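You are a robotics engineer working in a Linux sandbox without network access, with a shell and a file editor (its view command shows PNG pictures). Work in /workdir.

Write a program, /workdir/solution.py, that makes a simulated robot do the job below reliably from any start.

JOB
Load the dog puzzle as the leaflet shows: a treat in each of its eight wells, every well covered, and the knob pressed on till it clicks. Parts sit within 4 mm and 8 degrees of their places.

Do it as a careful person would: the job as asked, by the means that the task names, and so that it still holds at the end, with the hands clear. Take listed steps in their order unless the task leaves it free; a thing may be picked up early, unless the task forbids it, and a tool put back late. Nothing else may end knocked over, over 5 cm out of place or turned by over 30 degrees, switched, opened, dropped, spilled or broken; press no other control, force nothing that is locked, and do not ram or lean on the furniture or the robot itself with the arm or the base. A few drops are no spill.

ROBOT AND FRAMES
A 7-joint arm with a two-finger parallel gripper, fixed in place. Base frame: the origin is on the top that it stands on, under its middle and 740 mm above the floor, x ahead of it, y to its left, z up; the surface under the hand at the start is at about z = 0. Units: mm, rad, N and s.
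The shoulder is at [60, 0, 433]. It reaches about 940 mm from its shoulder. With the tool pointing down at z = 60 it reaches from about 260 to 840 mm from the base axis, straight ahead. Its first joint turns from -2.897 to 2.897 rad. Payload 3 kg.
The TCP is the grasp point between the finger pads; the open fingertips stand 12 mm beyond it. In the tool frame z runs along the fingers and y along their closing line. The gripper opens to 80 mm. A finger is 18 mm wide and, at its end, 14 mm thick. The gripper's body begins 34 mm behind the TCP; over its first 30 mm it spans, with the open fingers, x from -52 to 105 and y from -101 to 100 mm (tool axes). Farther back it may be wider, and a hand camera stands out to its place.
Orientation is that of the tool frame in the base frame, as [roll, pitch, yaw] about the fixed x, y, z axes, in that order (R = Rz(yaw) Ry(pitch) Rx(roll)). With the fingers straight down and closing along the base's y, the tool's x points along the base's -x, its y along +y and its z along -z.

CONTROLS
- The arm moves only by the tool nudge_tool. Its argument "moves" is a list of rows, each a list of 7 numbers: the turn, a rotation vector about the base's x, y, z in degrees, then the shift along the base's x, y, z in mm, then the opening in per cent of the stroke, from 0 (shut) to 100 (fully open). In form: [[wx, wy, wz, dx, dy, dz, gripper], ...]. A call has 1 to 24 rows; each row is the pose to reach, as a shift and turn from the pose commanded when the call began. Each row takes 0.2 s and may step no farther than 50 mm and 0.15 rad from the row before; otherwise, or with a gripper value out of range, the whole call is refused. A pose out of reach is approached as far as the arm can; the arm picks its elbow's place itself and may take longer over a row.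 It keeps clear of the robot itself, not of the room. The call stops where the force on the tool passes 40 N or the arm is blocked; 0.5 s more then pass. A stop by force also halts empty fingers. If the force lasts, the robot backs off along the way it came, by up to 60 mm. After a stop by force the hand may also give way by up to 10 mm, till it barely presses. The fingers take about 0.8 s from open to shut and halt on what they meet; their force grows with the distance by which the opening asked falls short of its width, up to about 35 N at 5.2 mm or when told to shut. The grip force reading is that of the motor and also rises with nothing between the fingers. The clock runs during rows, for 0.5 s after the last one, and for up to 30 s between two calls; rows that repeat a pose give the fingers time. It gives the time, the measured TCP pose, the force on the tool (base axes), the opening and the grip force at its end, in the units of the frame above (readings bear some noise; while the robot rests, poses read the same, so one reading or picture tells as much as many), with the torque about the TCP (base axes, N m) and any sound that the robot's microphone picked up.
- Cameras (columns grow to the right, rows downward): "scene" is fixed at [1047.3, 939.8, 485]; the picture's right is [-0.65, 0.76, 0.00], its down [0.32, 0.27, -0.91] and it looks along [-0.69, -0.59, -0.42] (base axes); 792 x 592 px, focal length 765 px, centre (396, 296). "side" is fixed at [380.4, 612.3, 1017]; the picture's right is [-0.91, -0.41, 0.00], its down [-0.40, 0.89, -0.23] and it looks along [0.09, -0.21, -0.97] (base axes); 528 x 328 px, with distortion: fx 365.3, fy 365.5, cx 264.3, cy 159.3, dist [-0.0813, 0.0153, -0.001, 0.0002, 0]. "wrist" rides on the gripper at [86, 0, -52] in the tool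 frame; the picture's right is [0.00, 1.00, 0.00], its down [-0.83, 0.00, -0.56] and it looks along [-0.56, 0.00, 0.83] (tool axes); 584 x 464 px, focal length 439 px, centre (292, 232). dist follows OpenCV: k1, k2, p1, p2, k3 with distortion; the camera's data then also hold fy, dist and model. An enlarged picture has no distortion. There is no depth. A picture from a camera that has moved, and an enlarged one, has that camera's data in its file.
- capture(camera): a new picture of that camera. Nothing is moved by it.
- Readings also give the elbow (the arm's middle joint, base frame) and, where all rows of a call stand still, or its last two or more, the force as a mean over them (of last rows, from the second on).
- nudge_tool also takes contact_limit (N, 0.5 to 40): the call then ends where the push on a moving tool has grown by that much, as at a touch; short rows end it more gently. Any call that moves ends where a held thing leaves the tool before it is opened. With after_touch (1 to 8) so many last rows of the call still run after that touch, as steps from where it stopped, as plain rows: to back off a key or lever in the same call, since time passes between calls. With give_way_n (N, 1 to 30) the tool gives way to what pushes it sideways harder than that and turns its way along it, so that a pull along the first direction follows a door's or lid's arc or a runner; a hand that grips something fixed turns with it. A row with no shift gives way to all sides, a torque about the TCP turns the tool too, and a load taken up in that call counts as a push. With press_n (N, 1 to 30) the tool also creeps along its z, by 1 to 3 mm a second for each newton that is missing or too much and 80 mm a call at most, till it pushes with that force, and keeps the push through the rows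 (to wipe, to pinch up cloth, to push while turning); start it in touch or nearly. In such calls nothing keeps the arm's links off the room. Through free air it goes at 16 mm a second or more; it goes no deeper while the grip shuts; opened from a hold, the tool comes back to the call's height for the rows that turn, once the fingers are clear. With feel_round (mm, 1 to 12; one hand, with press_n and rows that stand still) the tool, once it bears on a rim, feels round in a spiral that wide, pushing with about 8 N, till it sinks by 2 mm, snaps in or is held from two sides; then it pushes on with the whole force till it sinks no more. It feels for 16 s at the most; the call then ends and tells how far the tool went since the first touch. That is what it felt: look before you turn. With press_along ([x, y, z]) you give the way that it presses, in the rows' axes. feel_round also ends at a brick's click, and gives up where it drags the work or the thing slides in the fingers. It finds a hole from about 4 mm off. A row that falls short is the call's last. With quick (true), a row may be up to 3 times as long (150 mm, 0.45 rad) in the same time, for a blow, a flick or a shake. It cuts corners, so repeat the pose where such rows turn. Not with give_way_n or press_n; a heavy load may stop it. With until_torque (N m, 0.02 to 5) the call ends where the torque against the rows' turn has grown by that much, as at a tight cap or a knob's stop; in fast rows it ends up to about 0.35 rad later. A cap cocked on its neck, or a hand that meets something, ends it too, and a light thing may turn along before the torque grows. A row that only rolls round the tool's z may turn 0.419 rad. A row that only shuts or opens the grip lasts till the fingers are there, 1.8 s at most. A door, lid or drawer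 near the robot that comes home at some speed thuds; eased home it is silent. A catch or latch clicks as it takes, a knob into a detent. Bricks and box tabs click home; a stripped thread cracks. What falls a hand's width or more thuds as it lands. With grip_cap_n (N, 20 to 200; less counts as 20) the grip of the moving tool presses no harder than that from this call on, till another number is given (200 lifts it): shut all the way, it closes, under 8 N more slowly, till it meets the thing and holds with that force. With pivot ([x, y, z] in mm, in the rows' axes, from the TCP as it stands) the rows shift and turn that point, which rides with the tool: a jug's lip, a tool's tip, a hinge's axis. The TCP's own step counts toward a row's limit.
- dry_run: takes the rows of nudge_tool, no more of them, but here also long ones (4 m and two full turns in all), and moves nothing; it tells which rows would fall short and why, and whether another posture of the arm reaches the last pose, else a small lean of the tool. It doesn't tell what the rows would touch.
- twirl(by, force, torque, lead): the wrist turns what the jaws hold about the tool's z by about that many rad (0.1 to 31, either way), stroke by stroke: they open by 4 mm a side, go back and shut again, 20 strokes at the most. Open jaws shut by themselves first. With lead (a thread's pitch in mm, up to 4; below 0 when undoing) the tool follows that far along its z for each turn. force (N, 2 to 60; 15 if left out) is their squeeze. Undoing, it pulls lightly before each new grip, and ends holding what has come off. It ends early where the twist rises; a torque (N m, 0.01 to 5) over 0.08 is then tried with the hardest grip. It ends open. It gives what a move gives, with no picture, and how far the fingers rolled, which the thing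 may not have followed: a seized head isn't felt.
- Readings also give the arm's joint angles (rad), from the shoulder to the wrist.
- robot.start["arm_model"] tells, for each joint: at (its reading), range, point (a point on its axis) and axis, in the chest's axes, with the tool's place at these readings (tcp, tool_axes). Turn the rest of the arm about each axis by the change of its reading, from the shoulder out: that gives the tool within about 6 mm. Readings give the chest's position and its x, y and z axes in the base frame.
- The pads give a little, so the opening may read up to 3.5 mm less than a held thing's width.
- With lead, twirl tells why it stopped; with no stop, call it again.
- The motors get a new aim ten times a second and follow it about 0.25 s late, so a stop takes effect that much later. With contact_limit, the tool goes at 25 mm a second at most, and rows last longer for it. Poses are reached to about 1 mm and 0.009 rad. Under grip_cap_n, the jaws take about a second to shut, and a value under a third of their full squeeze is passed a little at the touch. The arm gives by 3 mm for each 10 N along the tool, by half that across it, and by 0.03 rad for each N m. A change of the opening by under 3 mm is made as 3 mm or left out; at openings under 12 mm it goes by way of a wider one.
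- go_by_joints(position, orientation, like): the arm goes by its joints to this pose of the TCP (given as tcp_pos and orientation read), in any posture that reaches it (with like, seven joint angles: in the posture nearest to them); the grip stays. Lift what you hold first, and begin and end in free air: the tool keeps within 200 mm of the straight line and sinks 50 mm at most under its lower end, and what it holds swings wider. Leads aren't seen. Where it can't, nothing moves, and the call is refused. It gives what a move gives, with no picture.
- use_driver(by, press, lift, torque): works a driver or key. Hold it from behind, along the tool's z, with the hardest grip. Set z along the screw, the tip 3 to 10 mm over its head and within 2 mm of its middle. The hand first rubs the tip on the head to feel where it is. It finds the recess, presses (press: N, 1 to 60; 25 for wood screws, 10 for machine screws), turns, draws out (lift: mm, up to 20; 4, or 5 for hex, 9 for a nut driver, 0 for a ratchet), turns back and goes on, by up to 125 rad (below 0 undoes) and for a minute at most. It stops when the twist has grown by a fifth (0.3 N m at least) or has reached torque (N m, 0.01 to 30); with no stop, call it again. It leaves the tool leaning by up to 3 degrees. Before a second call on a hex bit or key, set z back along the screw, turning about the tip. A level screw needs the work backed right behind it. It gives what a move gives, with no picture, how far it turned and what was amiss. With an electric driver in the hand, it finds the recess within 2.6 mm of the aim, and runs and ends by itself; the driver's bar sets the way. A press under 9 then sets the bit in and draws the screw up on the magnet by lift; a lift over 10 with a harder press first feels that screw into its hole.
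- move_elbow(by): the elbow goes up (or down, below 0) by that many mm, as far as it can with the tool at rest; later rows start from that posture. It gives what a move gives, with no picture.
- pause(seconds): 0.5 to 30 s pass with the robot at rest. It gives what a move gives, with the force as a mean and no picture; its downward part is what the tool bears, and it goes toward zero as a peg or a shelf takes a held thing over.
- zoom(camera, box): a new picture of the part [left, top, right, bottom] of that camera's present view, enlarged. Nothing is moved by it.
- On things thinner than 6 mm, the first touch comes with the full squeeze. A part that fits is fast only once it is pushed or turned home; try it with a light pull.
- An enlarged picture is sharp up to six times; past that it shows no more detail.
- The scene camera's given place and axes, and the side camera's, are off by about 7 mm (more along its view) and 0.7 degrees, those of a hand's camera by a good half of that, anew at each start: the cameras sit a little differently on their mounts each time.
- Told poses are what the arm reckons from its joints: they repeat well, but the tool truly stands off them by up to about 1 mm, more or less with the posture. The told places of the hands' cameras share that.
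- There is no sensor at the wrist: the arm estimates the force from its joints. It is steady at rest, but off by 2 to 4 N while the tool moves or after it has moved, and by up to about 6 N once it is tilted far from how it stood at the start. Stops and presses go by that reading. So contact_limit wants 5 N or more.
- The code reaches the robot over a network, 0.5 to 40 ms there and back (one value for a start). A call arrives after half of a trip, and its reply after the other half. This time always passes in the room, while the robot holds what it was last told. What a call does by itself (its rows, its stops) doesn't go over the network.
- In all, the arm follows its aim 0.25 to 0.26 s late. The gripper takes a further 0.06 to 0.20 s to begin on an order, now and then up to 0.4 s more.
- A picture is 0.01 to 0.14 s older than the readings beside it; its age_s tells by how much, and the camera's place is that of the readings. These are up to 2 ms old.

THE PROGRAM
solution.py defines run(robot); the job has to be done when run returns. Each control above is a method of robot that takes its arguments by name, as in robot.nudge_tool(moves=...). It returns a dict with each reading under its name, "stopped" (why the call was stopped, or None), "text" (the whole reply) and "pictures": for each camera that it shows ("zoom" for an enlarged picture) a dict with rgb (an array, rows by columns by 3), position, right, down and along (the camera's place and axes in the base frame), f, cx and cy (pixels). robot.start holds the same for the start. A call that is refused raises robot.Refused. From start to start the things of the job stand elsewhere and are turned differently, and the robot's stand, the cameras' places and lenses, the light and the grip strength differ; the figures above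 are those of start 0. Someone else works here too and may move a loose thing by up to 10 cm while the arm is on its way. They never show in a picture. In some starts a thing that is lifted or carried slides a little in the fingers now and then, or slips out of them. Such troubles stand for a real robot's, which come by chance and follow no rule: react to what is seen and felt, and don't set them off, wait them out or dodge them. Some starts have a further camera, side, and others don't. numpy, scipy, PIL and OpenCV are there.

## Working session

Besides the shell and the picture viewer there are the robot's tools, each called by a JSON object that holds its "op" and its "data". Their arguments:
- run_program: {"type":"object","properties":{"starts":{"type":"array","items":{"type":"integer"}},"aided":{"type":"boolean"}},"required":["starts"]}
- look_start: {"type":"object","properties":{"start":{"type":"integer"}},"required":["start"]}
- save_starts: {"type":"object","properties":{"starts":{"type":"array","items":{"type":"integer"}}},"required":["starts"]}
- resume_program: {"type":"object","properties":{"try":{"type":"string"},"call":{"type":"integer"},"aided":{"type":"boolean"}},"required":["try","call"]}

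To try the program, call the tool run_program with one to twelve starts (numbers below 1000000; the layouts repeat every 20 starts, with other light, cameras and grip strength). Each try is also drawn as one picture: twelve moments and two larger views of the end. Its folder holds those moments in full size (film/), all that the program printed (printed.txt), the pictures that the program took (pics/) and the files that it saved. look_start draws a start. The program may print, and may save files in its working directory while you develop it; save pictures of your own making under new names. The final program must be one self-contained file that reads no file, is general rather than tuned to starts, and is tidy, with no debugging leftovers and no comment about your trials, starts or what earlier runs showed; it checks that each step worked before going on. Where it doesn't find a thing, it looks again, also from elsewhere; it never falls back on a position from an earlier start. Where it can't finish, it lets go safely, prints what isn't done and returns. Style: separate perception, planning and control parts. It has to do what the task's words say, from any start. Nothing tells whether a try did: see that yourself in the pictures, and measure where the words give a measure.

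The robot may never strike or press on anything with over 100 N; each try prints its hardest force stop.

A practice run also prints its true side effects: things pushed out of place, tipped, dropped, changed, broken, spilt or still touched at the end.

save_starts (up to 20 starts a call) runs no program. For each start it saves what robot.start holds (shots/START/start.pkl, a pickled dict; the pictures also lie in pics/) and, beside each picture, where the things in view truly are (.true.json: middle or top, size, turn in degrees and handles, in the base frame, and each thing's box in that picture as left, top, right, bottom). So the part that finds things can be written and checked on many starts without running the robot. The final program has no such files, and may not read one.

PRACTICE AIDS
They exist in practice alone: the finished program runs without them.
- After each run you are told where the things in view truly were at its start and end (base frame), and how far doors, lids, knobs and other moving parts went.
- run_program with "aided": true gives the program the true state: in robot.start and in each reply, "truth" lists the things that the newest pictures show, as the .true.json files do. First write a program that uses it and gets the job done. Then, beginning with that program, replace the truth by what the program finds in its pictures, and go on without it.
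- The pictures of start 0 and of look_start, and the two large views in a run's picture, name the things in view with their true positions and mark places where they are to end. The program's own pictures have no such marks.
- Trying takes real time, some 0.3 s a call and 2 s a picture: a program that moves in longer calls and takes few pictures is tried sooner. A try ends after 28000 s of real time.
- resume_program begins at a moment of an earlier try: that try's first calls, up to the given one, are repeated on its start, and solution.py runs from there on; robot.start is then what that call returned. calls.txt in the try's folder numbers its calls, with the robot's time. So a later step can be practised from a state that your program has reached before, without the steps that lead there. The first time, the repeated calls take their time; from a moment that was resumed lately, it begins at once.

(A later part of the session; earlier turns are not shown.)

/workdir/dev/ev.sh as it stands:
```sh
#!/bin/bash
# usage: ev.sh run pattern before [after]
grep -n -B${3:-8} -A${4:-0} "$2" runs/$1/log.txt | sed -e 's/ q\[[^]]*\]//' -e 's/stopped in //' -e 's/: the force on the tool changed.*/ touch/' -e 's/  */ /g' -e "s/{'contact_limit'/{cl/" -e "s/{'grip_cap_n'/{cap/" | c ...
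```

{"op": "resume_program", "data": {"try": "013_start46", "call": 108}}

```text
start 46: the program ran to its end; ended at 231 s after 55 calls; force stops 0; side effects: w treat broken; picture: runs/016_start46/film.png
truly, at the start (base frame, mm): dog puzzle base middle [458.0, 166.0, 33.0], turned 93.0 degrees; meaty dog treat middle [692.0, 109.0, 16.0], turned 55.0 degrees; meaty dog treat middle [708.0, 388.0, 16.0], turned 19.0 degrees; meaty dog treat middle [746.0, 221.0, 8.0], turned -161.0 degrees; meaty dog treat middle [699.0, 156.0, 16.0], turned -138.0 degrees; meaty dog treat middle [689.0, 38.0, 8.0], turned 152.0 degrees; meaty dog treat middle [653.0, 382.0, 16.0], turned 148.0 degrees; meaty dog treat middle [793.0, 276.0, 8.0], turned -125.0 degrees; meaty dog treat middle [692.0, 196.0, 16.0], turned 179.0 degrees; sliding cover middle [798.0, 376.0, 14.0], turned 160.0 degrees; sliding cover middle [612.0, 127.0, 22.0], turned 80.0 degrees; stop block middle [479.0, 365.0, 24.0], turned -143.0 degrees; hiding cup middle [268.0, 135.0, 30.0], turned -40.0 degrees; hiding cup middle [270.0, 209.0, 30.0], turned -9.0 degrees; hiding cup middle [250.0, 280.0, 30.0], turned -180.0 degrees; swivel bone middle [286.0, 377.0, 15.0], turned -5.0 degrees
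truly, at the end (base frame, mm): dog puzzle base middle [458.0, 166.0, 33.0], turned 93.0 degrees; meaty dog treat middle [693.0, 109.0, 16.0], turned 55.0 degrees; meaty dog treat middle [423.0, 64.0, 20.0], turned -10.0 degrees; meaty dog treat middle [418.0, 136.0, 21.0], turned -101.0 degrees; meaty dog treat middle [699.0, 156.0, 16.0], turned -138.0 degrees; meaty dog treat middle [515.0, 115.0, 20.0], turned 75.0 degrees; meaty dog treat middle [653.0, 383.0, 16.0], turned 147.0 degrees; meaty dog treat middle [793.0, 276.0, 8.0], turned -125.0 degrees; meaty dog treat middle [692.0, 196.0, 16.0], turned 179.0 degrees; sliding cover middle [798.0, 376.0, 14.0], turned 160.0 degrees; sliding cover middle [612.0, 127.0, 22.0], turned 80.0 degrees; stop block middle [479.0, 365.0, 24.0], turned -143.0 degrees; hiding cup middle [268.0, 135.0, 30.0], turned -40.0 degrees; hiding cup middle [270.0, 209.0, 30.0], turned -9.0 degrees; hiding cup middle [250.0, 280.0, 30.0], turned -180.0 degrees; swivel bone middle [286.0, 377.0, 15.0], turned -5.0 degrees
14.5 {} -> 16.2 3.8 
14.5 {} -> 16.0 5.0 
14.5 {} -> 16.0 5.1 
14.5 {} -> 16.0 4.5 
14.5 {} -> 16.0 5.2 
14.5 {'grip_cap_n': 20} -> 16.2 3.3 
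14.5 {'grip_cap_n': 20} -> 16.0 4.7 
14.5 {'grip_cap_n': 20} -> 16.0 4.7 
-- [692.3, 195.9, 25.1]
15.5 {} -> 16.4 2.2 
15.5 {} -> 16.4 2.4 
15.5 {} -> 16.4 2.8 
15.5 {} -> 16.4 2.9 
-- [698.6, 155.6, 25.8]
15.5 {'grip_cap_n': 20} -> 16.4 2.1 
15.5 {'grip_cap_n': 20} -> 16.4 2.5 
15.5 {'grip_cap_n': 20} -> 16.4 2.1 
15.5 {'grip_cap_n': 20} -> 16.4 2.4 
-- [692.6, 108.8, 25.2]
13 {} -> 15.8 6.6 
12 {} -> 15.3 9.7 
11 {} -> 15.1 12.3 
10 {} -> 14.9 15.0 
8 {} -> 14.7 15.8
```

```bash
cd /workdir && echo == 43; dev/ev.sh 013_start43 MISHAP 5 | grep -v "view\|^--"; grep "^located" runs/013_start43/log.txt | cut -c1-120; echo == 44; dev/ev.sh 013_start44 MISHAP 7 | grep -v "view\|^--\|cap: 200"; echo == 52; dev/ev.sh 013_start52 MISHAP 7 | grep -v "view\|^--\|cap: 200"; echo == 40; dev/ev.sh 013_start40 MISHAP 4 | grep -v "view\|^--"; grep "^found slider" runs/013_start40/log.txt
```

```text
== 43
241- mv t210 [787.2 377.2 18.6] e[ 0. -0. 0.2] 0.1 F[1.7, 2.1, 0.5] w35.1 {cl: 8} 
242- mv t212 [787.2 377.2 18.6] e[0. 0.1 0.1] 0.1 F[1.6, 2.0, 0.7] w15.2 {cap: 20} 
243- mv t213 [787.2 377.2 78.6] e[0.5 0.3 0.4] 0.1 F[2.7, 0.0, 0.3] w15.2 
244- mv t218 [449.9 183.1 96.5] e[-0.1 0.4 0.1] 0.2 F[1.0, 2.4, -0.5] w15.2 
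245- mv t219 [363.4 138.8 115.9] e[38.5 19.5 -8.4] 0.5 F[-0.4, 2.7, -1.1] w15.2 
246:MISHAP the arm did not get through (None)
416- mv t386 [475.6 265.6 59.2] e[ 0. 0.1 -0.4] 0.3 F[1.5, 0.4, -1.3] w32.2 {cap: 200} 
417- mv t388 [475.6 265.6 139.2] e[-0.2 0.3 0.1] 0.3 F[-0.4, 1.6, -1.2] w32.2 
419-puzzle puzzle [460.6 204.8 34.1] h179.9 t0.2 sc 0.96 d[ 0.3 -0.2 -0.2] r[ 0. 0. -0.1]
420-seated left slider slider [478.5 264.7 51.4] h179.8 t4.6 sc 0.59 d[-35.4 -0. 0.2] r[-0.2 4.8 -0.1]
421:MISHAP the left slider does not sit right
548-part cup [251.2 120.6 30. ] h-0.3 t0.0 sc 0.93 d[ 0. 1.4 -0. ] r[-0. -0. -1.3] [0.93] [0.94]
549-plan cup 1 [251. 121. 30.] cost 2.6/5.3 [ 32. 227. 51. -2. 1. 20.] [ 21. 392. 78. -6. 2. 20.] 39
550- mv t510 [252.1 121.1 75.3] e[ 0. 0.7 -0.7] 0.3 F[0.2, 0.6, -0.5] w39.2 
552-part cup [251.2 120.6 30. ] h-0.2 t0.0 sc 0.44 d[-0. 0. -0.] r[-0. -0. 0.1] [0.44] [0.44]
553:MISHAP the cup has moved
located puzzle [467.9 202.1  32.5] h-179.8 t0.2 sc 0.55
located puzzle [460.7 204.5  33.7] h-180.0 t0.2 sc 0.96 d[-0.5 -0.8 -0.4] r[-0.  -0.1  0. ]
located puzzle [461.2 204.4  33.7] h180.0 t0.2 sc 0.91 d[ 0.6 -0.4 -0.4] r[-0.1 -0.   0.1]
located puzzle [461.3 204.4  33.7] h179.9 t0.2 sc 0.97 d[ 0.1 -1.5 -0.6] r[-0.  -0.1  0.1]
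== 44
386- mv t355 [465.5 107.8 54.9] e[ 0. 0.5 -0. ] 0.4 F[1.8, 0.1, -2.3] w32.3 
388-part slider [464.5 108.1 18. ] h157.5 t11.1 sc 0.86 d[-0.4 -0.5 -0.6] r[ 2.7 -1.6 -0.6] [0.44, 0.29] [0.86, 0.31]
389-plan right slider [464. 108. 18.] cost 3.3/8.6 [ 15. 419. 30. 53. -12. 13.] [ 42. 473. 60. 48. -21. 19.] 32
390- mv t357 [464.9 107. 54.5] e[0.2 0.1 0.1] 0.1 F[0.8, -0.2, -0.9] w32.3 
392- mv t360 [464.9 107. 30.5] e[0.5 0.3 1.7] 0.1 F[0.7, -0.3, -1.1] w32.1 {cl: 8} STOP row 7 touch
393:MISHAP the fingers met something
439- mv t413 [465.5 107.5 54.7] e[-0.1 -0.5 -0.6] 0.2 F[0.2, -1.0, -1.0] w32.3 
441-part slider [464.9 108.4 18.7] h158.1 t8.3 sc 0.91 d[0.1 0.2 0.4] r[-1.3 0.2 0. ] [0.54, 0.33] [0.91, 0.37]
442-plan right slider [465. 108. 19.] cost 4.3/8.1 [ 15. 420. 31. 54. -8. 11.] [ 42. 472. 59. 48. -15. 13.] 32
443- mv t415 [465.5 107.6 55. ] e[0.2 0.8 0.4] 0.3 F[-0.1, -0.7, -1.5] w32.3 
445- mv t418 [465.5 107.6 31. ] e[-0.1 0.6 1. ] 0.2 F[0.6, -1.5, 0.6] w32.3 {cl: 8} STOP row 8 touch
446:MISHAP the fingers met something
516-plan right slider [465. 108. 18.] cost 3.3/8.6 [ 15. 419. 30. 53. -12. 13.] [ 42. 472. 60. 48. -21. 19.] 32
517- mv t509 [465.2 106.8 60.5] e[-0.2 0.4 -0.3] 0.2 F[0.0, -0.6, -0.9] w32.3 
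518- mv t510 [464.9 106.5 60.5] e[ 0.3 -0.2 0.2] 0.2 F[-0.1, -1.2, -1.1] w32.3 
519-elbow [ 0.73 0.64 -0.35 2.4 0.1 0.39 -0.87] [ 0.59 0.61 -0.25 2.4 -0.09 0.39 -0.73] None [0.3 0.2 0.2]
520- mv t512 [464.9 106.5 54.5] e[0. 0. 0.4] 0.2 F[1.0, -1.5, -0.9] w32.3 
522- mv t515 [464.9 106.5 30.5] e[0. 0.8 1.8] 0.3 F[1.1, 0.1, 1.3] w32.3 {cl: 8} STOP row 8 touch
523:MISHAP the fingers met something
641- mv t650 [410.1 315.7 60.8] e[0.6 0.6 2. ] 0.2 F[1.1, -0.9, 2.1] w16.3 {cl: 7.0} STOP row 9 touch
642-gap [ 0.6 0.6 -0.5]
644- mv t653 [410.1 315.7 142.8] e[-0. 0.3 -0.2] 0.1 F[1.5, -0.4, -0.2] w28.3 
646-puzzle puzzle [410.3 255.8 34.1] h180.0 t0.1 sc 0.94 d[ 0. 0.2 -0.2] r[-0. 0. 0.]
647-seated stop block stop block [411. 313. 54.5] h-179.9 t5.6 sc 0.85 d[ 0.7 -2.7 0.1] r[5.6 0.1 0.1]
648:MISHAP the stop block does not sit right
== 52
245- mv t224 [736.4 218.1 38.9] e[-0. 0.3 -0.2] 0.1 F[0.9, 0.2, 0.6] w34.9 
247-part treat [743.2 218.3 8.3] h9.4 t90.0 sc 0.73 d[-0.1 0.4 0.3] r[ 0.1 0. -179.4] [0.51, 0.73, 0.25, 0.65, 0.25] [0.71]
248-plan treat 7 [743. 218. 8.] cost 8.7/34.9 staged [ 18. 711. 15. 161. -13. -38.] [ 21. 646. 27. 159. 10. 26.] 34.6
249- mv t227 [736.3 218.4 38.9] e[ 0.1 -0.3 -0.2] 0.3 F[1.0, 0.8, 0.3] w34.9 
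251- mv t230 [736.3 218.4 14.9] e[1.6 0.5 7.2] 0.3 F[0.9, 0.4, 0.5] w34.9 {cl: 8} STOP row 7: the arm was blocked (forearm on something outside); the commanded pose 
252:MISHAP the fingers met something
== 40
324-plan left slider [540. 509. 21.] cost 0.0/0.1 [ 47. 700. 32. 43. 0. -0.] [ 50. 544. 59. 40. -0. -0.] 32
325- mv t298 [540.2 509.4 56.1] e[ 0. -0. -0.3] 0.2 F[0.3, -0.5, -0.8] w31.7 
327-part slider [540.2 509.5 20.6] h-0.1 t0.3 sc 0.39 d[-0. 0. -0.] r[-0.3 0. 0. ] [0.39, 0.13] [0.41, 0.16]
328:MISHAP the slider has moved
found slider [541. 508.  22.] t0 0.76; [705. 504.  15.] t7 0.73; [790. 410.  14.] t8 0.40;
found slider [629. 474.  22.] t1 0.78; [705. 506.  15.] t8 0.76; [792. 410.   6.] t9 0.51;
```

```bash
cd /workdir && ls && ls dev dev/src && wc -l dev/src/* && cat dev/src/a_geometry.py dev/src/b_models.py
```

```text
dev
pics
runs
shots
solution.py
start0
dev:
arm0.py
ba0.py
build.py
col.py
crop.py
dims.py
ed.py
ev.sh
he0.npy
img
lg.py
meas.py
mini.py
mont.py
o2.py
o3.py
off.py
ortho.py
show.py
src
src_v1
stats.py
sv.py
t1.py
t2.py
t_cal.py
t_col.py
t_fing.py
t_fing2.py
t_flip.py
t_survey.py

dev/src:
a_geometry.py
b_models.py
c_perception.py
d_planning.py
e_control.py
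f_task.py
z_dev.py
  137 dev/src/a_geometry.py
  192 dev/src/b_models.py
  624 dev/src/c_perception.py
  338 dev/src/d_planning.py
  126 dev/src/e_control.py
  361 dev/src/f_task.py
   40 dev/src/z_dev.py
 1818 total
"""Loads the dog treat puzzle in the leaflet's order.

Treats go into the eight wells, then come the two sliders, the stop block, the three cups, the
bone and the knob. Everything is found with the wrist camera by fitting shape models to edges.
Lengths are in mm, and poses are 4 x 4 matrices in the robot's base frame.
"""
import copy
import functools
import itertools
from dataclasses import dataclass, field, replace

import cv2
import numpy as np
from scipy import interpolate, ndimage
from scipy.spatial.transform import Rotation

# ======================================================================================
# Geometry
# ======================================================================================

IDENTITY = np.eye(4)
UP = np.array([0.0, 0.0, 1.0])


def pose(rotation=IDENTITY[:3, :3], position=(0, 0, 0)):
    result = np.eye(4)
    result[:3, :3], result[:3, 3] = rotation, position
    return result


def shift(x=0.0, y=0.0, z=0.0):
    return pose(position=(x, y, z))


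def turn(axis, degrees):
    first, second = {"x": (1, 2), "y": (2, 0), "z": (0, 1)}[axis]
    result = np.eye(4)
    result[first, first] = result[second, second] = np.cos(np.radians(degrees))
    result[second, first] = np.sin(np.radians(degrees))
    result[first, second] = -result[second, first]
    return result


def twist(vector):
    """The pose of a six-vector: a shift, then a rotation vector."""
    return pose(Rotation.from_rotvec(vector[3:]).as_matrix(), vector[:3])


def inverse(frame):
    return np.linalg.inv(frame)


def apply(frame, points):
    return np.asarray(points, float) @ frame[:3, :3].T + frame[:3, 3]


def unit(vectors):
    return vectors / np.maximum(np.linalg.norm(vectors, axis=-1, keepdims=True), 1e-9)


def rotation_between(first, second):
    return Rotation.from_matrix(second[:3, :3] @ first[:3, :3].T).as_rotvec()


def between(first, second, share):
    rotation = Rotation.from_rotvec(share * rotation_between(first, second)).as_matrix()
    return pose(rotation @ first[:3, :3], first[:3, 3] + share * (second - first)[:3, 3])


def distance(first, second):
    return float(np.linalg.norm(first[:3, 3] - second[:3, 3]))


def tilt(frame):
    """Degrees between a frame's z axis and the vertical."""
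    return float(np.degrees(np.arccos(np.clip(frame[2, 2], -1, 1))))


def heading(frame):
    return float(np.degrees(np.arctan2(frame[1, 0], frame[0, 0])))


def corners(x, y, z):
    return np.array(list(itertools.product(x, y, z)), float)


def circle(radius, count, x=0.0, y=0.0):
    angle = np.linspace(0, 2 * np.pi, count, endpoint=False)
    return np.column_stack([x + radius * np.cos(angle), y + radius * np.sin(angle)])


def lathe(profile, count=28):
    """The vertices of a round body with this (radius, height) profile."""
    return np.vstack([np.column_stack([circle(r, count), np.full(count, z)]) for r, z in profile])


def peg(radius, bottom, top, fillet):
    return lathe([(radius, bottom), (radius, top - fillet),
                  (radius - 0.3 * fillet, top - 0.3 * fillet), (radius - fillet, top)])


def slab(half_x, half_y, bottom, top, radius, chamfer=0.6):
    """The vertices of a box with round corners and broken edges."""
    post = lathe([(radius - chamfer, bottom), (radius, bottom + chamfer),
                  (radius, top - chamfer), (radius - chamfer, top)], 12)
    x, y = half_x - radius, half_y - radius
    return np.vstack([post + place for place in corners((-x, x), (-y, y), (0,))])


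def prism(polygon, bottom, top):
    return np.array([(x, y, z) for x, y in polygon for z in (bottom, top)], float)


def rim(polygon, step):
    """Rows of point and direction along a closed polygon in the plane z = 0."""
    polygon = np.column_stack([polygon, np.zeros(len(polygon))])
    rows = []
    for start, end in zip(polygon, np.roll(polygon, -1, axis=0)):
        count = max(1, round(np.linalg.norm(end - start) / step))
        for share in (np.arange(count) + 0.5) / count:
            rows.append([*(start + share * (end - start)), *unit(end - start)])
    return np.array(rows)


def rectangle(half_x, half_y):
    return np.array([(-1, -1), (1, -1), (1, 1), (-1, 1)]) * (half_x, half_y)


def ramp(values, zero, one):
    """A soft threshold that goes from 0 at one value to 1 at the other."""
    return np.clip((values - zero) / (one - zero), 0, 1)


def disc(radius):
    return cv2.getStructuringElement(cv2.MORPH_ELLIPSE, (2 * radius + 1, 2 * radius + 1))


# ======================================================================================
# Models of the puzzle and of the robot
# ======================================================================================

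@dataclass(frozen=True)
class Colour:
    """Ranges of hue (degrees), saturation and brightness, the mat's brightness being about 1."""
    hue: tuple = (-180, 180)
    saturation: tuple = (-1, 2)
    brightness: tuple = (0, 9)
    chroma: tuple = (-1, 9)     # saturation times brightness


@dataclass(frozen=True)
class Grip:
    """A place for the fingers on a part's z axis."""
    headings: tuple             # closing directions in degrees; none if the place is round
    width: float
    floor: float                # the fingertips stay above this height of the part
    spare: float = 3.0          # how much higher it can still be held
    play: float = 0.0           # how far off the axis it can be held
    cost: float = 0.0

    @property
    def height(self):
        """Where the middle of the pads then is."""
        return self.floor + TIP_LENGTH - PAD_MIDDLE


@dataclass(eq=False)
class Shape:
    """A kind of thing. Its frame has z up and, for a loose part, lies in the underside."""
    name: str
    solids: list                # convex pieces, as vertices
    colour: Colour
    symmetry: float = 0.0       # the least turn about z that changes nothing; 0 if it is round
    likeness: float = 0.0       # the least turn about z that keeps its footprint nearly the same
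    count: int = 1
    grips: tuple = ()
    entry: float = 0.0          # the height over its place at which it is just free of the puzzle
    sunk: float = 0.0           # how much of its height the puzzle hides when it is in place
    rims: np.ndarray = None     # edges to fit in place of the silhouette

    def __post_init__(self):
        self.vertices = np.vstack(self.solids)
        self.height = self.vertices[:, 2].max()
        self.radius = np.linalg.norm(self.vertices[:, :2], axis=1).max()
        self.middle = np.array([0.0, 0.0, (self.height + self.vertices[:, 2].min()) / 2])

    @property
    def reversible(self):
        """Whether it is the same upside down."""
        return self.name in ("treat", "bone")

    def seated(self):
        """What shows of the part when it is in its place."""
        return replace(self, solids=[np.maximum(solid, (-np.inf, -np.inf, self.sunk))
                                     for solid in self.solids if solid[:, 2].max() > self.sunk])


@dataclass(eq=False)
class Thing:
    shape: Shape
    frame: np.ndarray
    score: float = 0.0          # the share of its edges that the pictures bear out

    @property
    def middle(self):
        return apply(self.frame, self.shape.middle)

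    @property
    def solids(self):
        return [apply(self.frame, solid) for solid in self.shape.solids]


MAT_TOP = 8.0
MAT_COLOUR = Colour((232, 290), (0.1, 0.4), (0.25, 9))
MAT_BALANCE = np.array([0.96, 0.91, 1.13])

# The puzzle's frame lies in its top face, with x to the right and y up as the leaflet draws it.
PUZZLE_THICKNESS = 26.0
PUZZLE_TOP = MAT_TOP + PUZZLE_THICKNESS
WELL_RADIUS, WELL_DEPTH = 14.0, 20.0
TRACK_Y, TRACK_HEIGHT, SLIDE = -60.0, 9.5, 53.2
RING_HEIGHT = 6.5
BONE_WELLS = [(-101.0, 40.0), (-27.0, 40.0)]
CUP_WELLS = [(36.0, 66.0), (97.0, 66.0), (66.5, 8.0)]
TRACK_WELLS = [(-52.8, TRACK_Y), (0.0, TRACK_Y), (52.8, TRACK_Y)]
WELLS = BONE_WELLS + TRACK_WELLS + CUP_WELLS
POST, POST_SHOULDER, POST_TOP = (-64.0, 40.0), 15.0, 26.0

PUZZLE = Shape(
    "puzzle",
    [prism(rectangle(132, 100), -PUZZLE_THICKNESS, 0),
     prism(rectangle(84.5, 29.5) + (0, TRACK_Y), 0, TRACK_HEIGHT),
     prism(circle(6.5, 12, *POST), 0, POST_TOP)]
    + [prism(circle(28, 24, *well), 0, RING_HEIGHT) for well in CUP_WELLS],
    Colour((165, 197), (0.2, 2)), symmetry=360, likeness=180,
    rims=np.vstack([rim(rectangle(131.8, 99.8), 4)]
                   + [rim(circle(WELL_RADIUS, 32, *well), 3) for well in WELLS]))

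TREAT = Shape(
    "treat", [lathe([(6.9, 0), (8.3, 1.4), (8.3, 14.6), (6.9, 16)])],
    Colour((-45, 26), (0.14, 2), (0.02, 9), (-1, 0.58)), count=8, grips=(Grip((), 16.6, 5.5),))

SLIDER = Shape(
    "slider", [slab(25, 23, 0, 4.4, 2.8), slab(25, 17.2, 3, 11, 1.2), slab(7, 11, 9, 27, 2.5)],
    Colour((14, 37), (0.3, 2), (0.2, 9)), symmetry=180, likeness=90, count=2,
    grips=(Grip((0, 180), 14, 13, 6, play=6), Grip((90, 270), 22, 13, 6, play=3, cost=1)),
    entry=TRACK_HEIGHT, sunk=7.0)

BLOCK = Shape(
    "stop block", [slab(25.8, 22.8, 0, 16, 2.8), peg(9, 14, 32, 2.7)],
    Colour((-14, 10), (0.26, 2), (0.15, 9)), symmetry=180, likeness=90,
    grips=(Grip((), 18, 18, 5),), entry=11.0, sunk=8.5)

CUP = Shape(
    "cup", [lathe([(23.6, 0), (23.6, 14), (22.5, 18), (20.4, 23), (17.7, 26), (12, 29)]),
            peg(10.5, 25, 44, 2.9)],
    Colour((37, 64), (0.4, 2), (0.15, 9)), count=3, grips=(Grip((), 21, 30.5, 5),),
    entry=RING_HEIGHT, sunk=4.5)

BONE_LOBE = np.array([(56.5, 0), (60, 5.2), (61.3, 11.2), (60, 17.2), (56.4, 22.4), (51.2, 25.8),
                      (45, 26.9), (39, 25.4), (33, 21), (22, 15), (22, -2), (50, -2)])
BONE = Shape(
    "bone", [prism(rectangle(26, 15), 0, 14)]
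    + [prism(BONE_LOBE * mirror, 0, 14) for mirror in rectangle(1, 1)],
    Colour(saturation=(-1, 0.115), brightness=(0.45, 9)), symmetry=180, likeness=180,
    grips=(Grip((90, 270), 30, 3, 4, play=8),), entry=POST_TOP)

KNOB = Shape(
    "knob", [np.vstack([lathe([(11.1, 0)]), peg(11.8, 0.7, 17.2, 2.7)])],
    Colour((208, 238), (0.33, 2), (0.12, 9)), grips=(Grip((), 23.6, 3.5, 5),),
    entry=POST_TOP - POST_SHOULDER)

PARTS = (CUP, BLOCK, SLIDER, BONE, KNOB, TREAT)


@dataclass(eq=False)
class Place:
    """Where a part belongs in the puzzle's frame. It is lowered short of there by its slide."""
    name: str
    shape: Shape
    position: tuple
    slide: float = 0.0

    def frame(self, puzzle):
        return puzzle.frame @ shift(*self.position)


PLACES = ([Place(f"treat {number}", TREAT, (*well, -WELL_DEPTH))
           for number, well in enumerate(WELLS, 1)]
          + [Place("left slider", SLIDER, (-SLIDE, TRACK_Y, 0), -SLIDE),
             Place("right slider", SLIDER, (SLIDE, TRACK_Y, 0), SLIDE),
             Place("stop block", BLOCK, (0, TRACK_Y, 0))]
          + [Place(f"cup {number}", CUP, (*well, 0)) for number, well in enumerate(CUP_WELLS, 1)]
          + [Place("bone", BONE, (*POST, 0)), Place("knob", KNOB, (*POST, POST_SHOULDER))])

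SHOULDER = np.array([60.0, 0.0, 433.0])
WRIST_OFFSET, WRIST_TO_TCP, WRIST_RADIUS = 88.0, 207.0, 65.0
LEAST_STRETCH, MOST_STRETCH = 212.0, 718.0  # from the shoulder to the wrist
LEAST_ROLL, MOST_ROLL = -105.0, 195.0
STAND = Thing(Shape("stand", [corners((-210, 146), (-135, 213), (0, 100)),
                              prism(circle(85, 16, 60, 0), 0, 520),
                              prism(circle(45, 16, -165, 165), 0, 1000)], Colour()), IDENTITY)
CAMERA_MOUNT = pose(np.column_stack([(0, 1, 0), (-0.8273, 0, -0.5618), (-0.5618, 0, 0.8273)]),
                    (86.4, 0, -52))
FULL_OPENING = 80.0
TIP_LENGTH, TIP_HALF_WIDTH, TIP_THICKNESS, PAD_MIDDLE = 12.0, 9.0, 14.0, 3.0
HAND_BODY = [((-22, 22), (-101, 101), (-60, -34)), ((-32, 32), (-104, 104), (-110, -60)),
             ((-52, -28), (-17, 17), (-84, -47)), ((80, 98), (-14, 14), (-75, -45)),
             ((30, 110), (-14, 14), (-100, -62)), ((-48, 48), (-88, 55), (-150, -110)),
             ((-55, 55), (-55, 55), (-260, -150))]


def finger_boxes(opening):
    """The x, y and z ranges of the fingers' pieces in the tool frame."""
    pieces = [(5.5, (0, TIP_THICKNESS), (9, TIP_LENGTH)),
              (TIP_HALF_WIDTH, (0, TIP_THICKNESS), (-6, 9.3)),
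              (10.5, (5, 19), (-15, -6)), (10.5, (10, 26), (-34, -15))]
    return [((-half, half), tuple(side * (opening / 2 + y) for y in across), along)
            for side in (-1, 1) for half, across, along in pieces]


def finger_marks(opening):
    """Edges of the finger pads that the wrist camera sees: their backs and their ends."""
    rims = [(TIP_HALF_WIDTH, side * (opening / 2 + y), z, 0, along_y, 1 - along_y)
            for side in (-1, 1) for share in np.linspace(0, 1, 6)
            for y, z, along_y in ((9.15, 9 * share - 3, 0), (1.5 + 6 * share, 9.05, 1))]
    return Shape("fingers", [np.zeros((1, 3))], Colour(), rims=np.array(rims))
```

```bash
cd /workdir && cat dev/src/d_planning.py
```

```text
# ======================================================================================
# Planning
# ======================================================================================

FINGERS_DOWN = turn("y", 180)   # at roll 0, with the camera on the robot's side of the hand
PITCHES = (0, 10, -10, 20, -20, -26, 28, 35, 42, 48)
LOOK_HEIGHT = 80.0              # over a grasp or a place, for the first look at it
RELEASE_GAP = 5.0               # by which each finger opens to let go


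def pitched(pitch):
    """The tool, fingers down, with the middle of its pads at the origin and its camera raised."""
    return FINGERS_DOWN @ turn("y", pitch) @ shift(z=-PAD_MIDDLE)


def posture(tool):
    """A tool pose as azimuth, radius and height about the shoulder, then roll and lean."""
    offset = tool[:3, 3] - SHOULDER
    azimuth = np.degrees(np.arctan2(offset[1], offset[0]))
    rotation = (turn("z", -azimuth) @ tool)[:3, :3]
    lean = unit(np.cross(-UP, rotation[:, 2])) * np.arccos(np.clip(-rotation[2, 2], -1, 1))
    level = Rotation.from_rotvec(-lean).as_matrix() @ rotation
    roll = (np.degrees(np.arctan2(-level[1, 0], -level[0, 0])) + 135) % 360 - 135
    return np.array([azimuth, np.hypot(*offset[:2]), tool[2, 3], roll, *np.degrees(lean[:2])])


def tool_at(values):
    azimuth, radius, height, roll, *lean = values
    return (shift(*SHOULDER[:2]) @ turn("z", azimuth) @ shift(radius, 0, height)
            @ twist([0, 0, 0, *np.radians(lean), 0]) @ turn("z", roll) @ FINGERS_DOWN)


def outward(tool):
    return unit((tool[:3, 3] - SHOULDER) * (1, 1, 0))


def wrist(tool):
    axis, away = tool[:3, 2], outward(tool)
    return tool[:3, 3] - WRIST_TO_TCP * axis - WRIST_OFFSET * unit(away - (away @ axis) * axis)


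def stretch(tool):
    return float(np.linalg.norm(wrist(tool) - SHOULDER))


def within_reach(tool):
    """The pose, shifted away from the robot or toward it where the arm could not reach it."""
    arm, away = wrist(tool) - SHOULDER, outward(tool)
    wanted = np.clip(np.linalg.norm(arm), LEAST_STRETCH + 3, MOST_STRETCH)
    out = arm @ away
    return shift(*away * (np.sqrt(max(wanted ** 2 - arm @ arm + out ** 2, 0)) - out)) @ tool


def above(tool, height):
    return within_reach(shift(z=height) @ tool)


def strain(tool):
    """How awkward a pose is for the arm; infinite if it or the way up from it is out of reach."""
    _, _, _, roll, sideways, forward = posture(tool)
    near, far = stretch(shift(z=25) @ tool), stretch(tool)
    lean = np.hypot(sideways, forward)
    if not (LEAST_ROLL < roll < MOST_ROLL and near > LEAST_STRETCH and far < MOST_STRETCH
            and lean < 52):
        return np.inf
    return (lean / 8 + abs(sideways) / 12 + 3 * ramp(abs(roll - 45), 110, 150)
            + 6 * ramp(far, MOST_STRETCH - 25, MOST_STRETCH)
            + 3 * ramp(near, LEAST_STRETCH + 40, LEAST_STRETCH))


def swing(first, second):
    """The cost of turning the hand from one pose to the other."""
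    return float(np.linalg.norm((posture(first) - posture(second))[3:])) / 90


def surface_points(boxes, spacing):
    points = []
    for box in boxes:
        axes = [np.linspace(*ends, int(np.ptp(ends) / spacing) + 2) for ends in box]
        grid = corners(*axes)
        points.append(grid[((grid == grid.min(axis=0)) | (grid == grid.max(axis=0))).any(axis=1)])
    return np.vstack(points)


BODY_POINTS = surface_points(HAND_BODY[:5], 12)
FLANGE_POINTS = surface_points(HAND_BODY[5:], 22)
WRIST_POINTS = WRIST_RADIUS * np.vstack([lathe([(1, 0), (0.7, -0.7)], 12), -UP])


@functools.cache
def finger_points(opening):
    return surface_points(finger_boxes(opening), 4)


class Room:
    """Tells how the hand fits among the things on the table, around a part that it takes."""

    def __init__(self, scene, part=None):
        self.scene = scene
        bare = scene.relief(without=part)
        self.clutter = scene.clutter.widened(4)
        self.close, self.wide = (bare.joined(self.clutter).widened(margin) for margin in (2, 6))
        self.part = Relief(bare.centre).adding([part] if part else [])
        self.far = self.wide.joined(self.clutter.widened(12)).joined(self.part)

    def body_depth(self, tool):
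        """By how much the hand's body and the wrist are too low."""
        body = apply(tool, BODY_POINTS)
        upper = np.vstack([apply(tool, FLANGE_POINTS), wrist(tool) + WRIST_POINTS])
        return max(self.wide.depth(body) + 4, self.clutter.depth(body) + 8,
                   self.far.depth(upper) + 12)

    def finger_depth(self, tool, opening, relief=None):
        return (relief or self.close).depth(apply(tool, finger_points(opening))) + 2

    def crowding(self, tool, opening):
        """A cost for fingers and body that come near other things."""
        body = apply(tool, BODY_POINTS)
        return (3 * (self.finger_depth(tool, opening, self.wide) > 0.5)
                + 2 * ramp(self.far.depth(body), -15, 0))

    def route(self, start, goal, opening, held=None):
        """Legs up, across and down, with the crossing as low as the things on the way allow."""
        first, last = posture(start), posture(goal)
        change = abs(last - first)
        count = int(max(np.radians(change[0]) * max(first[1], last[1]), change[1],
                        3 * change[3:].max()) / 20) + 1
        values = np.linspace(first, last, count + 1)
        points = np.vstack([finger_points(opening), BODY_POINTS, FLANGE_POINTS]
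                           + ([] if held is None else held.solids))
        slant = np.linspace(first[2], last[2], count + 1)
        for cruise in np.append(np.arange(min(first[2], last[2]), 500, 6.0), 500):
            values[:, 2] = np.maximum(slant, cruise)
            across = [within_reach(tool_at(row)) for row in values]
            if all(self.far.depth(np.vstack([apply(tool, points), wrist(tool) + WRIST_POINTS])) < -14
                   for tool in across):
                break
        return [rising(start, across[0]), across, rising(goal, across[-1])[::-1] + [goal]]


def rising(low, high):
    """Poses from low up to high: straight up for as long as that is within reach."""
    rise = high[2, 3] - low[2, 3]
    return [above(low, height) for height in np.linspace(0, rise, int(rise / 25) + 2)[1:]]


@dataclass
class Grasp:
    tool: np.ndarray
    width: float
    opening: float
    cost: float


def release_opening(width):
    return width + 2 * RELEASE_GAP


def is_lying(part):
    return tilt(part.frame) > 50


def standing_grips(part):
    """Yields tool poses on the grips of a part that stands, each with its grip and a cost."""
    for grip in part.shape.grips:
        closings = ([(angle + skew, abs(skew) / 2) for angle in grip.headings for skew in (0, -18, 18)]
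                    or [(angle - heading(part.frame), 0) for angle in range(0, 360, 15)])
        for (angle, cost), pitch, aside in itertools.product(closings, PITCHES,
                                                             {0, grip.play, -grip.play}):
            height = grip.height + 1.5 * abs(np.sin(np.radians(2 * pitch)))
            tool = part.frame @ turn("z", angle - 90) @ shift(aside, 0, height) @ pitched(pitch)
            yield tool, grip, grip.cost + cost + abs(aside) / 2


def lying_grips(part):
    """The same for a part on its side: across its axis or, if it is stubby, by its two ends."""
    shape, axis = part.shape, part.frame[:3, 2]
    bearing = np.degrees(np.arctan2(axis[1], axis[0]))
    grip, stubby = replace(shape.grips[0], spare=5), shape.height < 20
    spots = shape.middle[2] + np.array([-5, 0, 5]) if stubby else [grip.height]
    for side, pitch, along in itertools.product((0, 180), range(-26, 53, 6), spots):
        centre = shift(*apply(part.frame, along * UP))
        yield centre @ turn("z", bearing + side) @ pitched(pitch), grip, 0
    for side, pitch, aside in itertools.product((90, 270), PITCHES, (0, -4, 4) if stubby else ()):
        tool = shift(*part.middle) @ turn("z", bearing + side) @ shift(aside) @ pitched(pitch)
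        yield tool, replace(grip, width=shape.height), abs(aside) / 2


def grasps(room, part, tool_now):
    """The grasps on a part that the hand has room for, cheapest first."""
    found = []
    for tool, grip, cost in (lying_grips if is_lying(part) else standing_grips)(part):
        cost += strain(tool)
        if np.isinf(cost):
            continue
        for gap in (9, 5):
            opening = grip.width + 2 * gap
            rise = max(0, room.finger_depth(tool, opening), room.finger_depth(tool, grip.width))
            raised = shift(z=rise) @ tool
            if (rise <= grip.spare and room.body_depth(raised) <= 0
                    and room.part.depth(apply(raised, BODY_POINTS)) < -2):
                cost += rise / 3 + (9 - gap) / 2 + room.crowding(raised, opening)
                found.append(Grasp(raised, grip.width, opening, cost + swing(tool_now, tool)))
                break
    return sorted(found, key=lambda grasp: grasp.cost)


def squeezed(part, tool):
    """The part in the tool's frame, once the fingers have centred it and squared it up."""
    frame = inverse(tool) @ part.frame
    if part.shape.grips[0].headings:
        closing = heading(inverse(frame) @ turn("z", 90))
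        frame = frame @ turn("z", (closing + 45) % 90 - 45)
    return Thing(part.shape, shift(y=-apply(frame, part.shape.middle)[1]) @ frame)


def ways_into(room, place, held, opening, tool_now):
    """The costs and tool poses that put a held part down into its place, cheapest first."""
    found, goal = [], place.frame(room.scene.puzzle)
    for yaw in np.arange(0, 360, place.shape.symmetry or 15):
        stops = [goal @ shift(x=-slide) @ turn("z", yaw) @ inverse(held.frame)
                 for slide in dict.fromkeys((place.slide, 0))]
        tool, cost = stops[0], max(map(strain, stops))
        if np.isinf(cost):
            continue
        rise = max(max(room.finger_depth(stop, opening), room.body_depth(stop)) for stop in stops)
        if place.shape is TREAT:        # the fingers can't follow it into the well
            tool, fall = shift(z=rise) @ tool, rise - WELL_DEPTH + 5
            cost += fall / 2 if fall < TRACK_HEIGHT + 10 else np.inf
        else:
            cost += 4 * max(rise - 0.5, 0) if rise < 2 else np.inf
        if np.isfinite(cost):
            found.append((cost + swing(tool_now, tool) + room.crowding(tool, opening) / 2, tool))
    return sorted(found, key=lambda way: way[0])


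def free_spots(room, shape, count=5):
    """Points of the mat that lie well clear of everything and in easy reach."""
    points = room.close.grid(room.scene.mat.middle, 300, 5)
    clear = 5 * ndimage.distance_transform_edt(points[..., 2] == MAT_TOP) - shape.radius
    radius = np.linalg.norm((points - SHOULDER)[..., :2], axis=-1)
    merit = np.minimum(clear, 70) - 0.4 * np.maximum(abs(radius - 520) - 110, 0)
    merit[clear < 8] = -np.inf
    spots = []
    while len(spots) < count and np.isfinite(merit.max()):
        spots.append(points[np.unravel_index(merit.argmax(), merit.shape)])
        merit[np.linalg.norm(points - spots[-1], axis=-1) < 50] = -np.inf
    return spots


def put_down_pitches(held):
    """The hand's pitches at which a held part can be let go on a flat top, with their costs.

    A part that can't be turned quite upright is let go tilted, to rock onto its underside.
    Failing that, it is laid on its side, for a better grasp.
    """
    found = []
    for pitch in range(-28, 53, 2):
        part = Thing(held.shape, pitched(pitch) @ held.frame)
        lean = tilt(part.frame)
        lean = min(lean, 180 - lean) if held.shape.reversible else lean
        ground = np.vstack(part.solids)[:, 2].min()
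        if apply(pitched(pitch), BODY_POINTS)[:, 2].min() > ground + 4:
            if lean < 32:
                found.append((lean / 2.5 + abs(pitch) / 8, pitch))
            elif abs(lean - 90) < 3:
                found.append((27 + abs(pitch) / 8, pitch))
    return sorted(found)


def ways_down(room, spots, held, opening, tool_now):
    """Yields costs and tool poses that put a held part on the mat, roughly the cheapest first."""
    for (cost, pitch), spot in itertools.product(put_down_pitches(held), spots):
        attitude = pose((pitched(pitch) @ held.frame)[:3, :3])
        tools = [resting(held.shape, turn("z", yaw) @ attitude, spot).frame @ inverse(held.frame)
                 for yaw in range(0, 360, 20)]
        efforts = [strain(tool) + swing(tool_now, tool) - abs(pitch) / 8 for tool in tools]
        for index in np.argsort(efforts)[:np.isfinite(efforts).sum()]:
            rise = max(0, room.finger_depth(tools[index], opening))
            tool = shift(z=rise) @ tools[index]
            if rise < 4 and room.body_depth(tool) <= 0:
                yield cost + efforts[index] + rise, tool


@dataclass
class Plan:
    """A grasp with the pose for letting go: at the place, or on the mat for a better grasp."""
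    grasp: Grasp
    release: np.ndarray
    staged: bool
    cost: float


def plans(room, part, place, tool_now):
    """Yields plans that bring a part nearer to its place, roughly the cheapest first."""
    waiting, spots = [], free_spots(room, part.shape)
    least = 6 if place.position[:2] in TRACK_WELLS and place.shape is TREAT else 2
    for grasp in grasps(room, part, tool_now):
        waiting.sort(key=lambda plan: plan.cost)
        while waiting and waiting[0].cost <= grasp.cost + least + 1:
            yield waiting.pop(0)
        held = Thing(part.shape, inverse(grasp.tool) @ part.frame)
        hold = held, release_opening(grasp.width), grasp.tool
        direct = [] if is_lying(part) else ways_into(room, place, *hold)[:2]
        waiting += [Plan(grasp, tool, False, grasp.cost + cost) for cost, tool in direct]
        if not direct or direct[0][0] > 12:
            for cost, tool in itertools.islice(ways_down(room, spots, *hold), 1):
                waiting.append(Plan(grasp, tool, True, grasp.cost + cost + 12))
    yield from sorted(waiting, key=lambda plan: plan.cost)


def looking(eye, target, right):
    """The tool pose that puts the wrist camera at eye, aimed at target."""
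    along = unit(target - eye)
    right = unit(right - (right @ along) * along)
    return pose(np.column_stack([right, np.cross(along, right), along]), eye) @ inverse(CAMERA_MOUNT)


def overview_poses(target, offsets=(0,)):
    """High poses that look down on a point, side by side at these offsets."""
    away = outward(shift(*target))
    radius = np.clip(np.linalg.norm((target - SHOULDER)[:2]), 260, 560)
    eye, right = SHOULDER * (1, 1, 0) + radius * away + 580 * UP, np.cross(UP, away)
    return [shift(*offset * right) @ looking(eye, target, right) for offset in offsets]


def survey_targets(mat, half_x, half_y):
    return apply(mat.frame, prism(rectangle(half_x, half_y), 0, 0)[::2])


def puzzle_poses(puzzle):
    """Poses that show the whole puzzle from opposite sides."""
    azimuth = posture(puzzle.frame)[0]
    tools = [turn("z", azimuth + roll) @ FINGERS_DOWN @ turn("y", 10) for roll in (-70, 110)]
    return [within_reach(shift(*puzzle.middle - apply(tool @ CAMERA_MOUNT, (0, 0, 380))) @ tool)
            for tool in tools]
```

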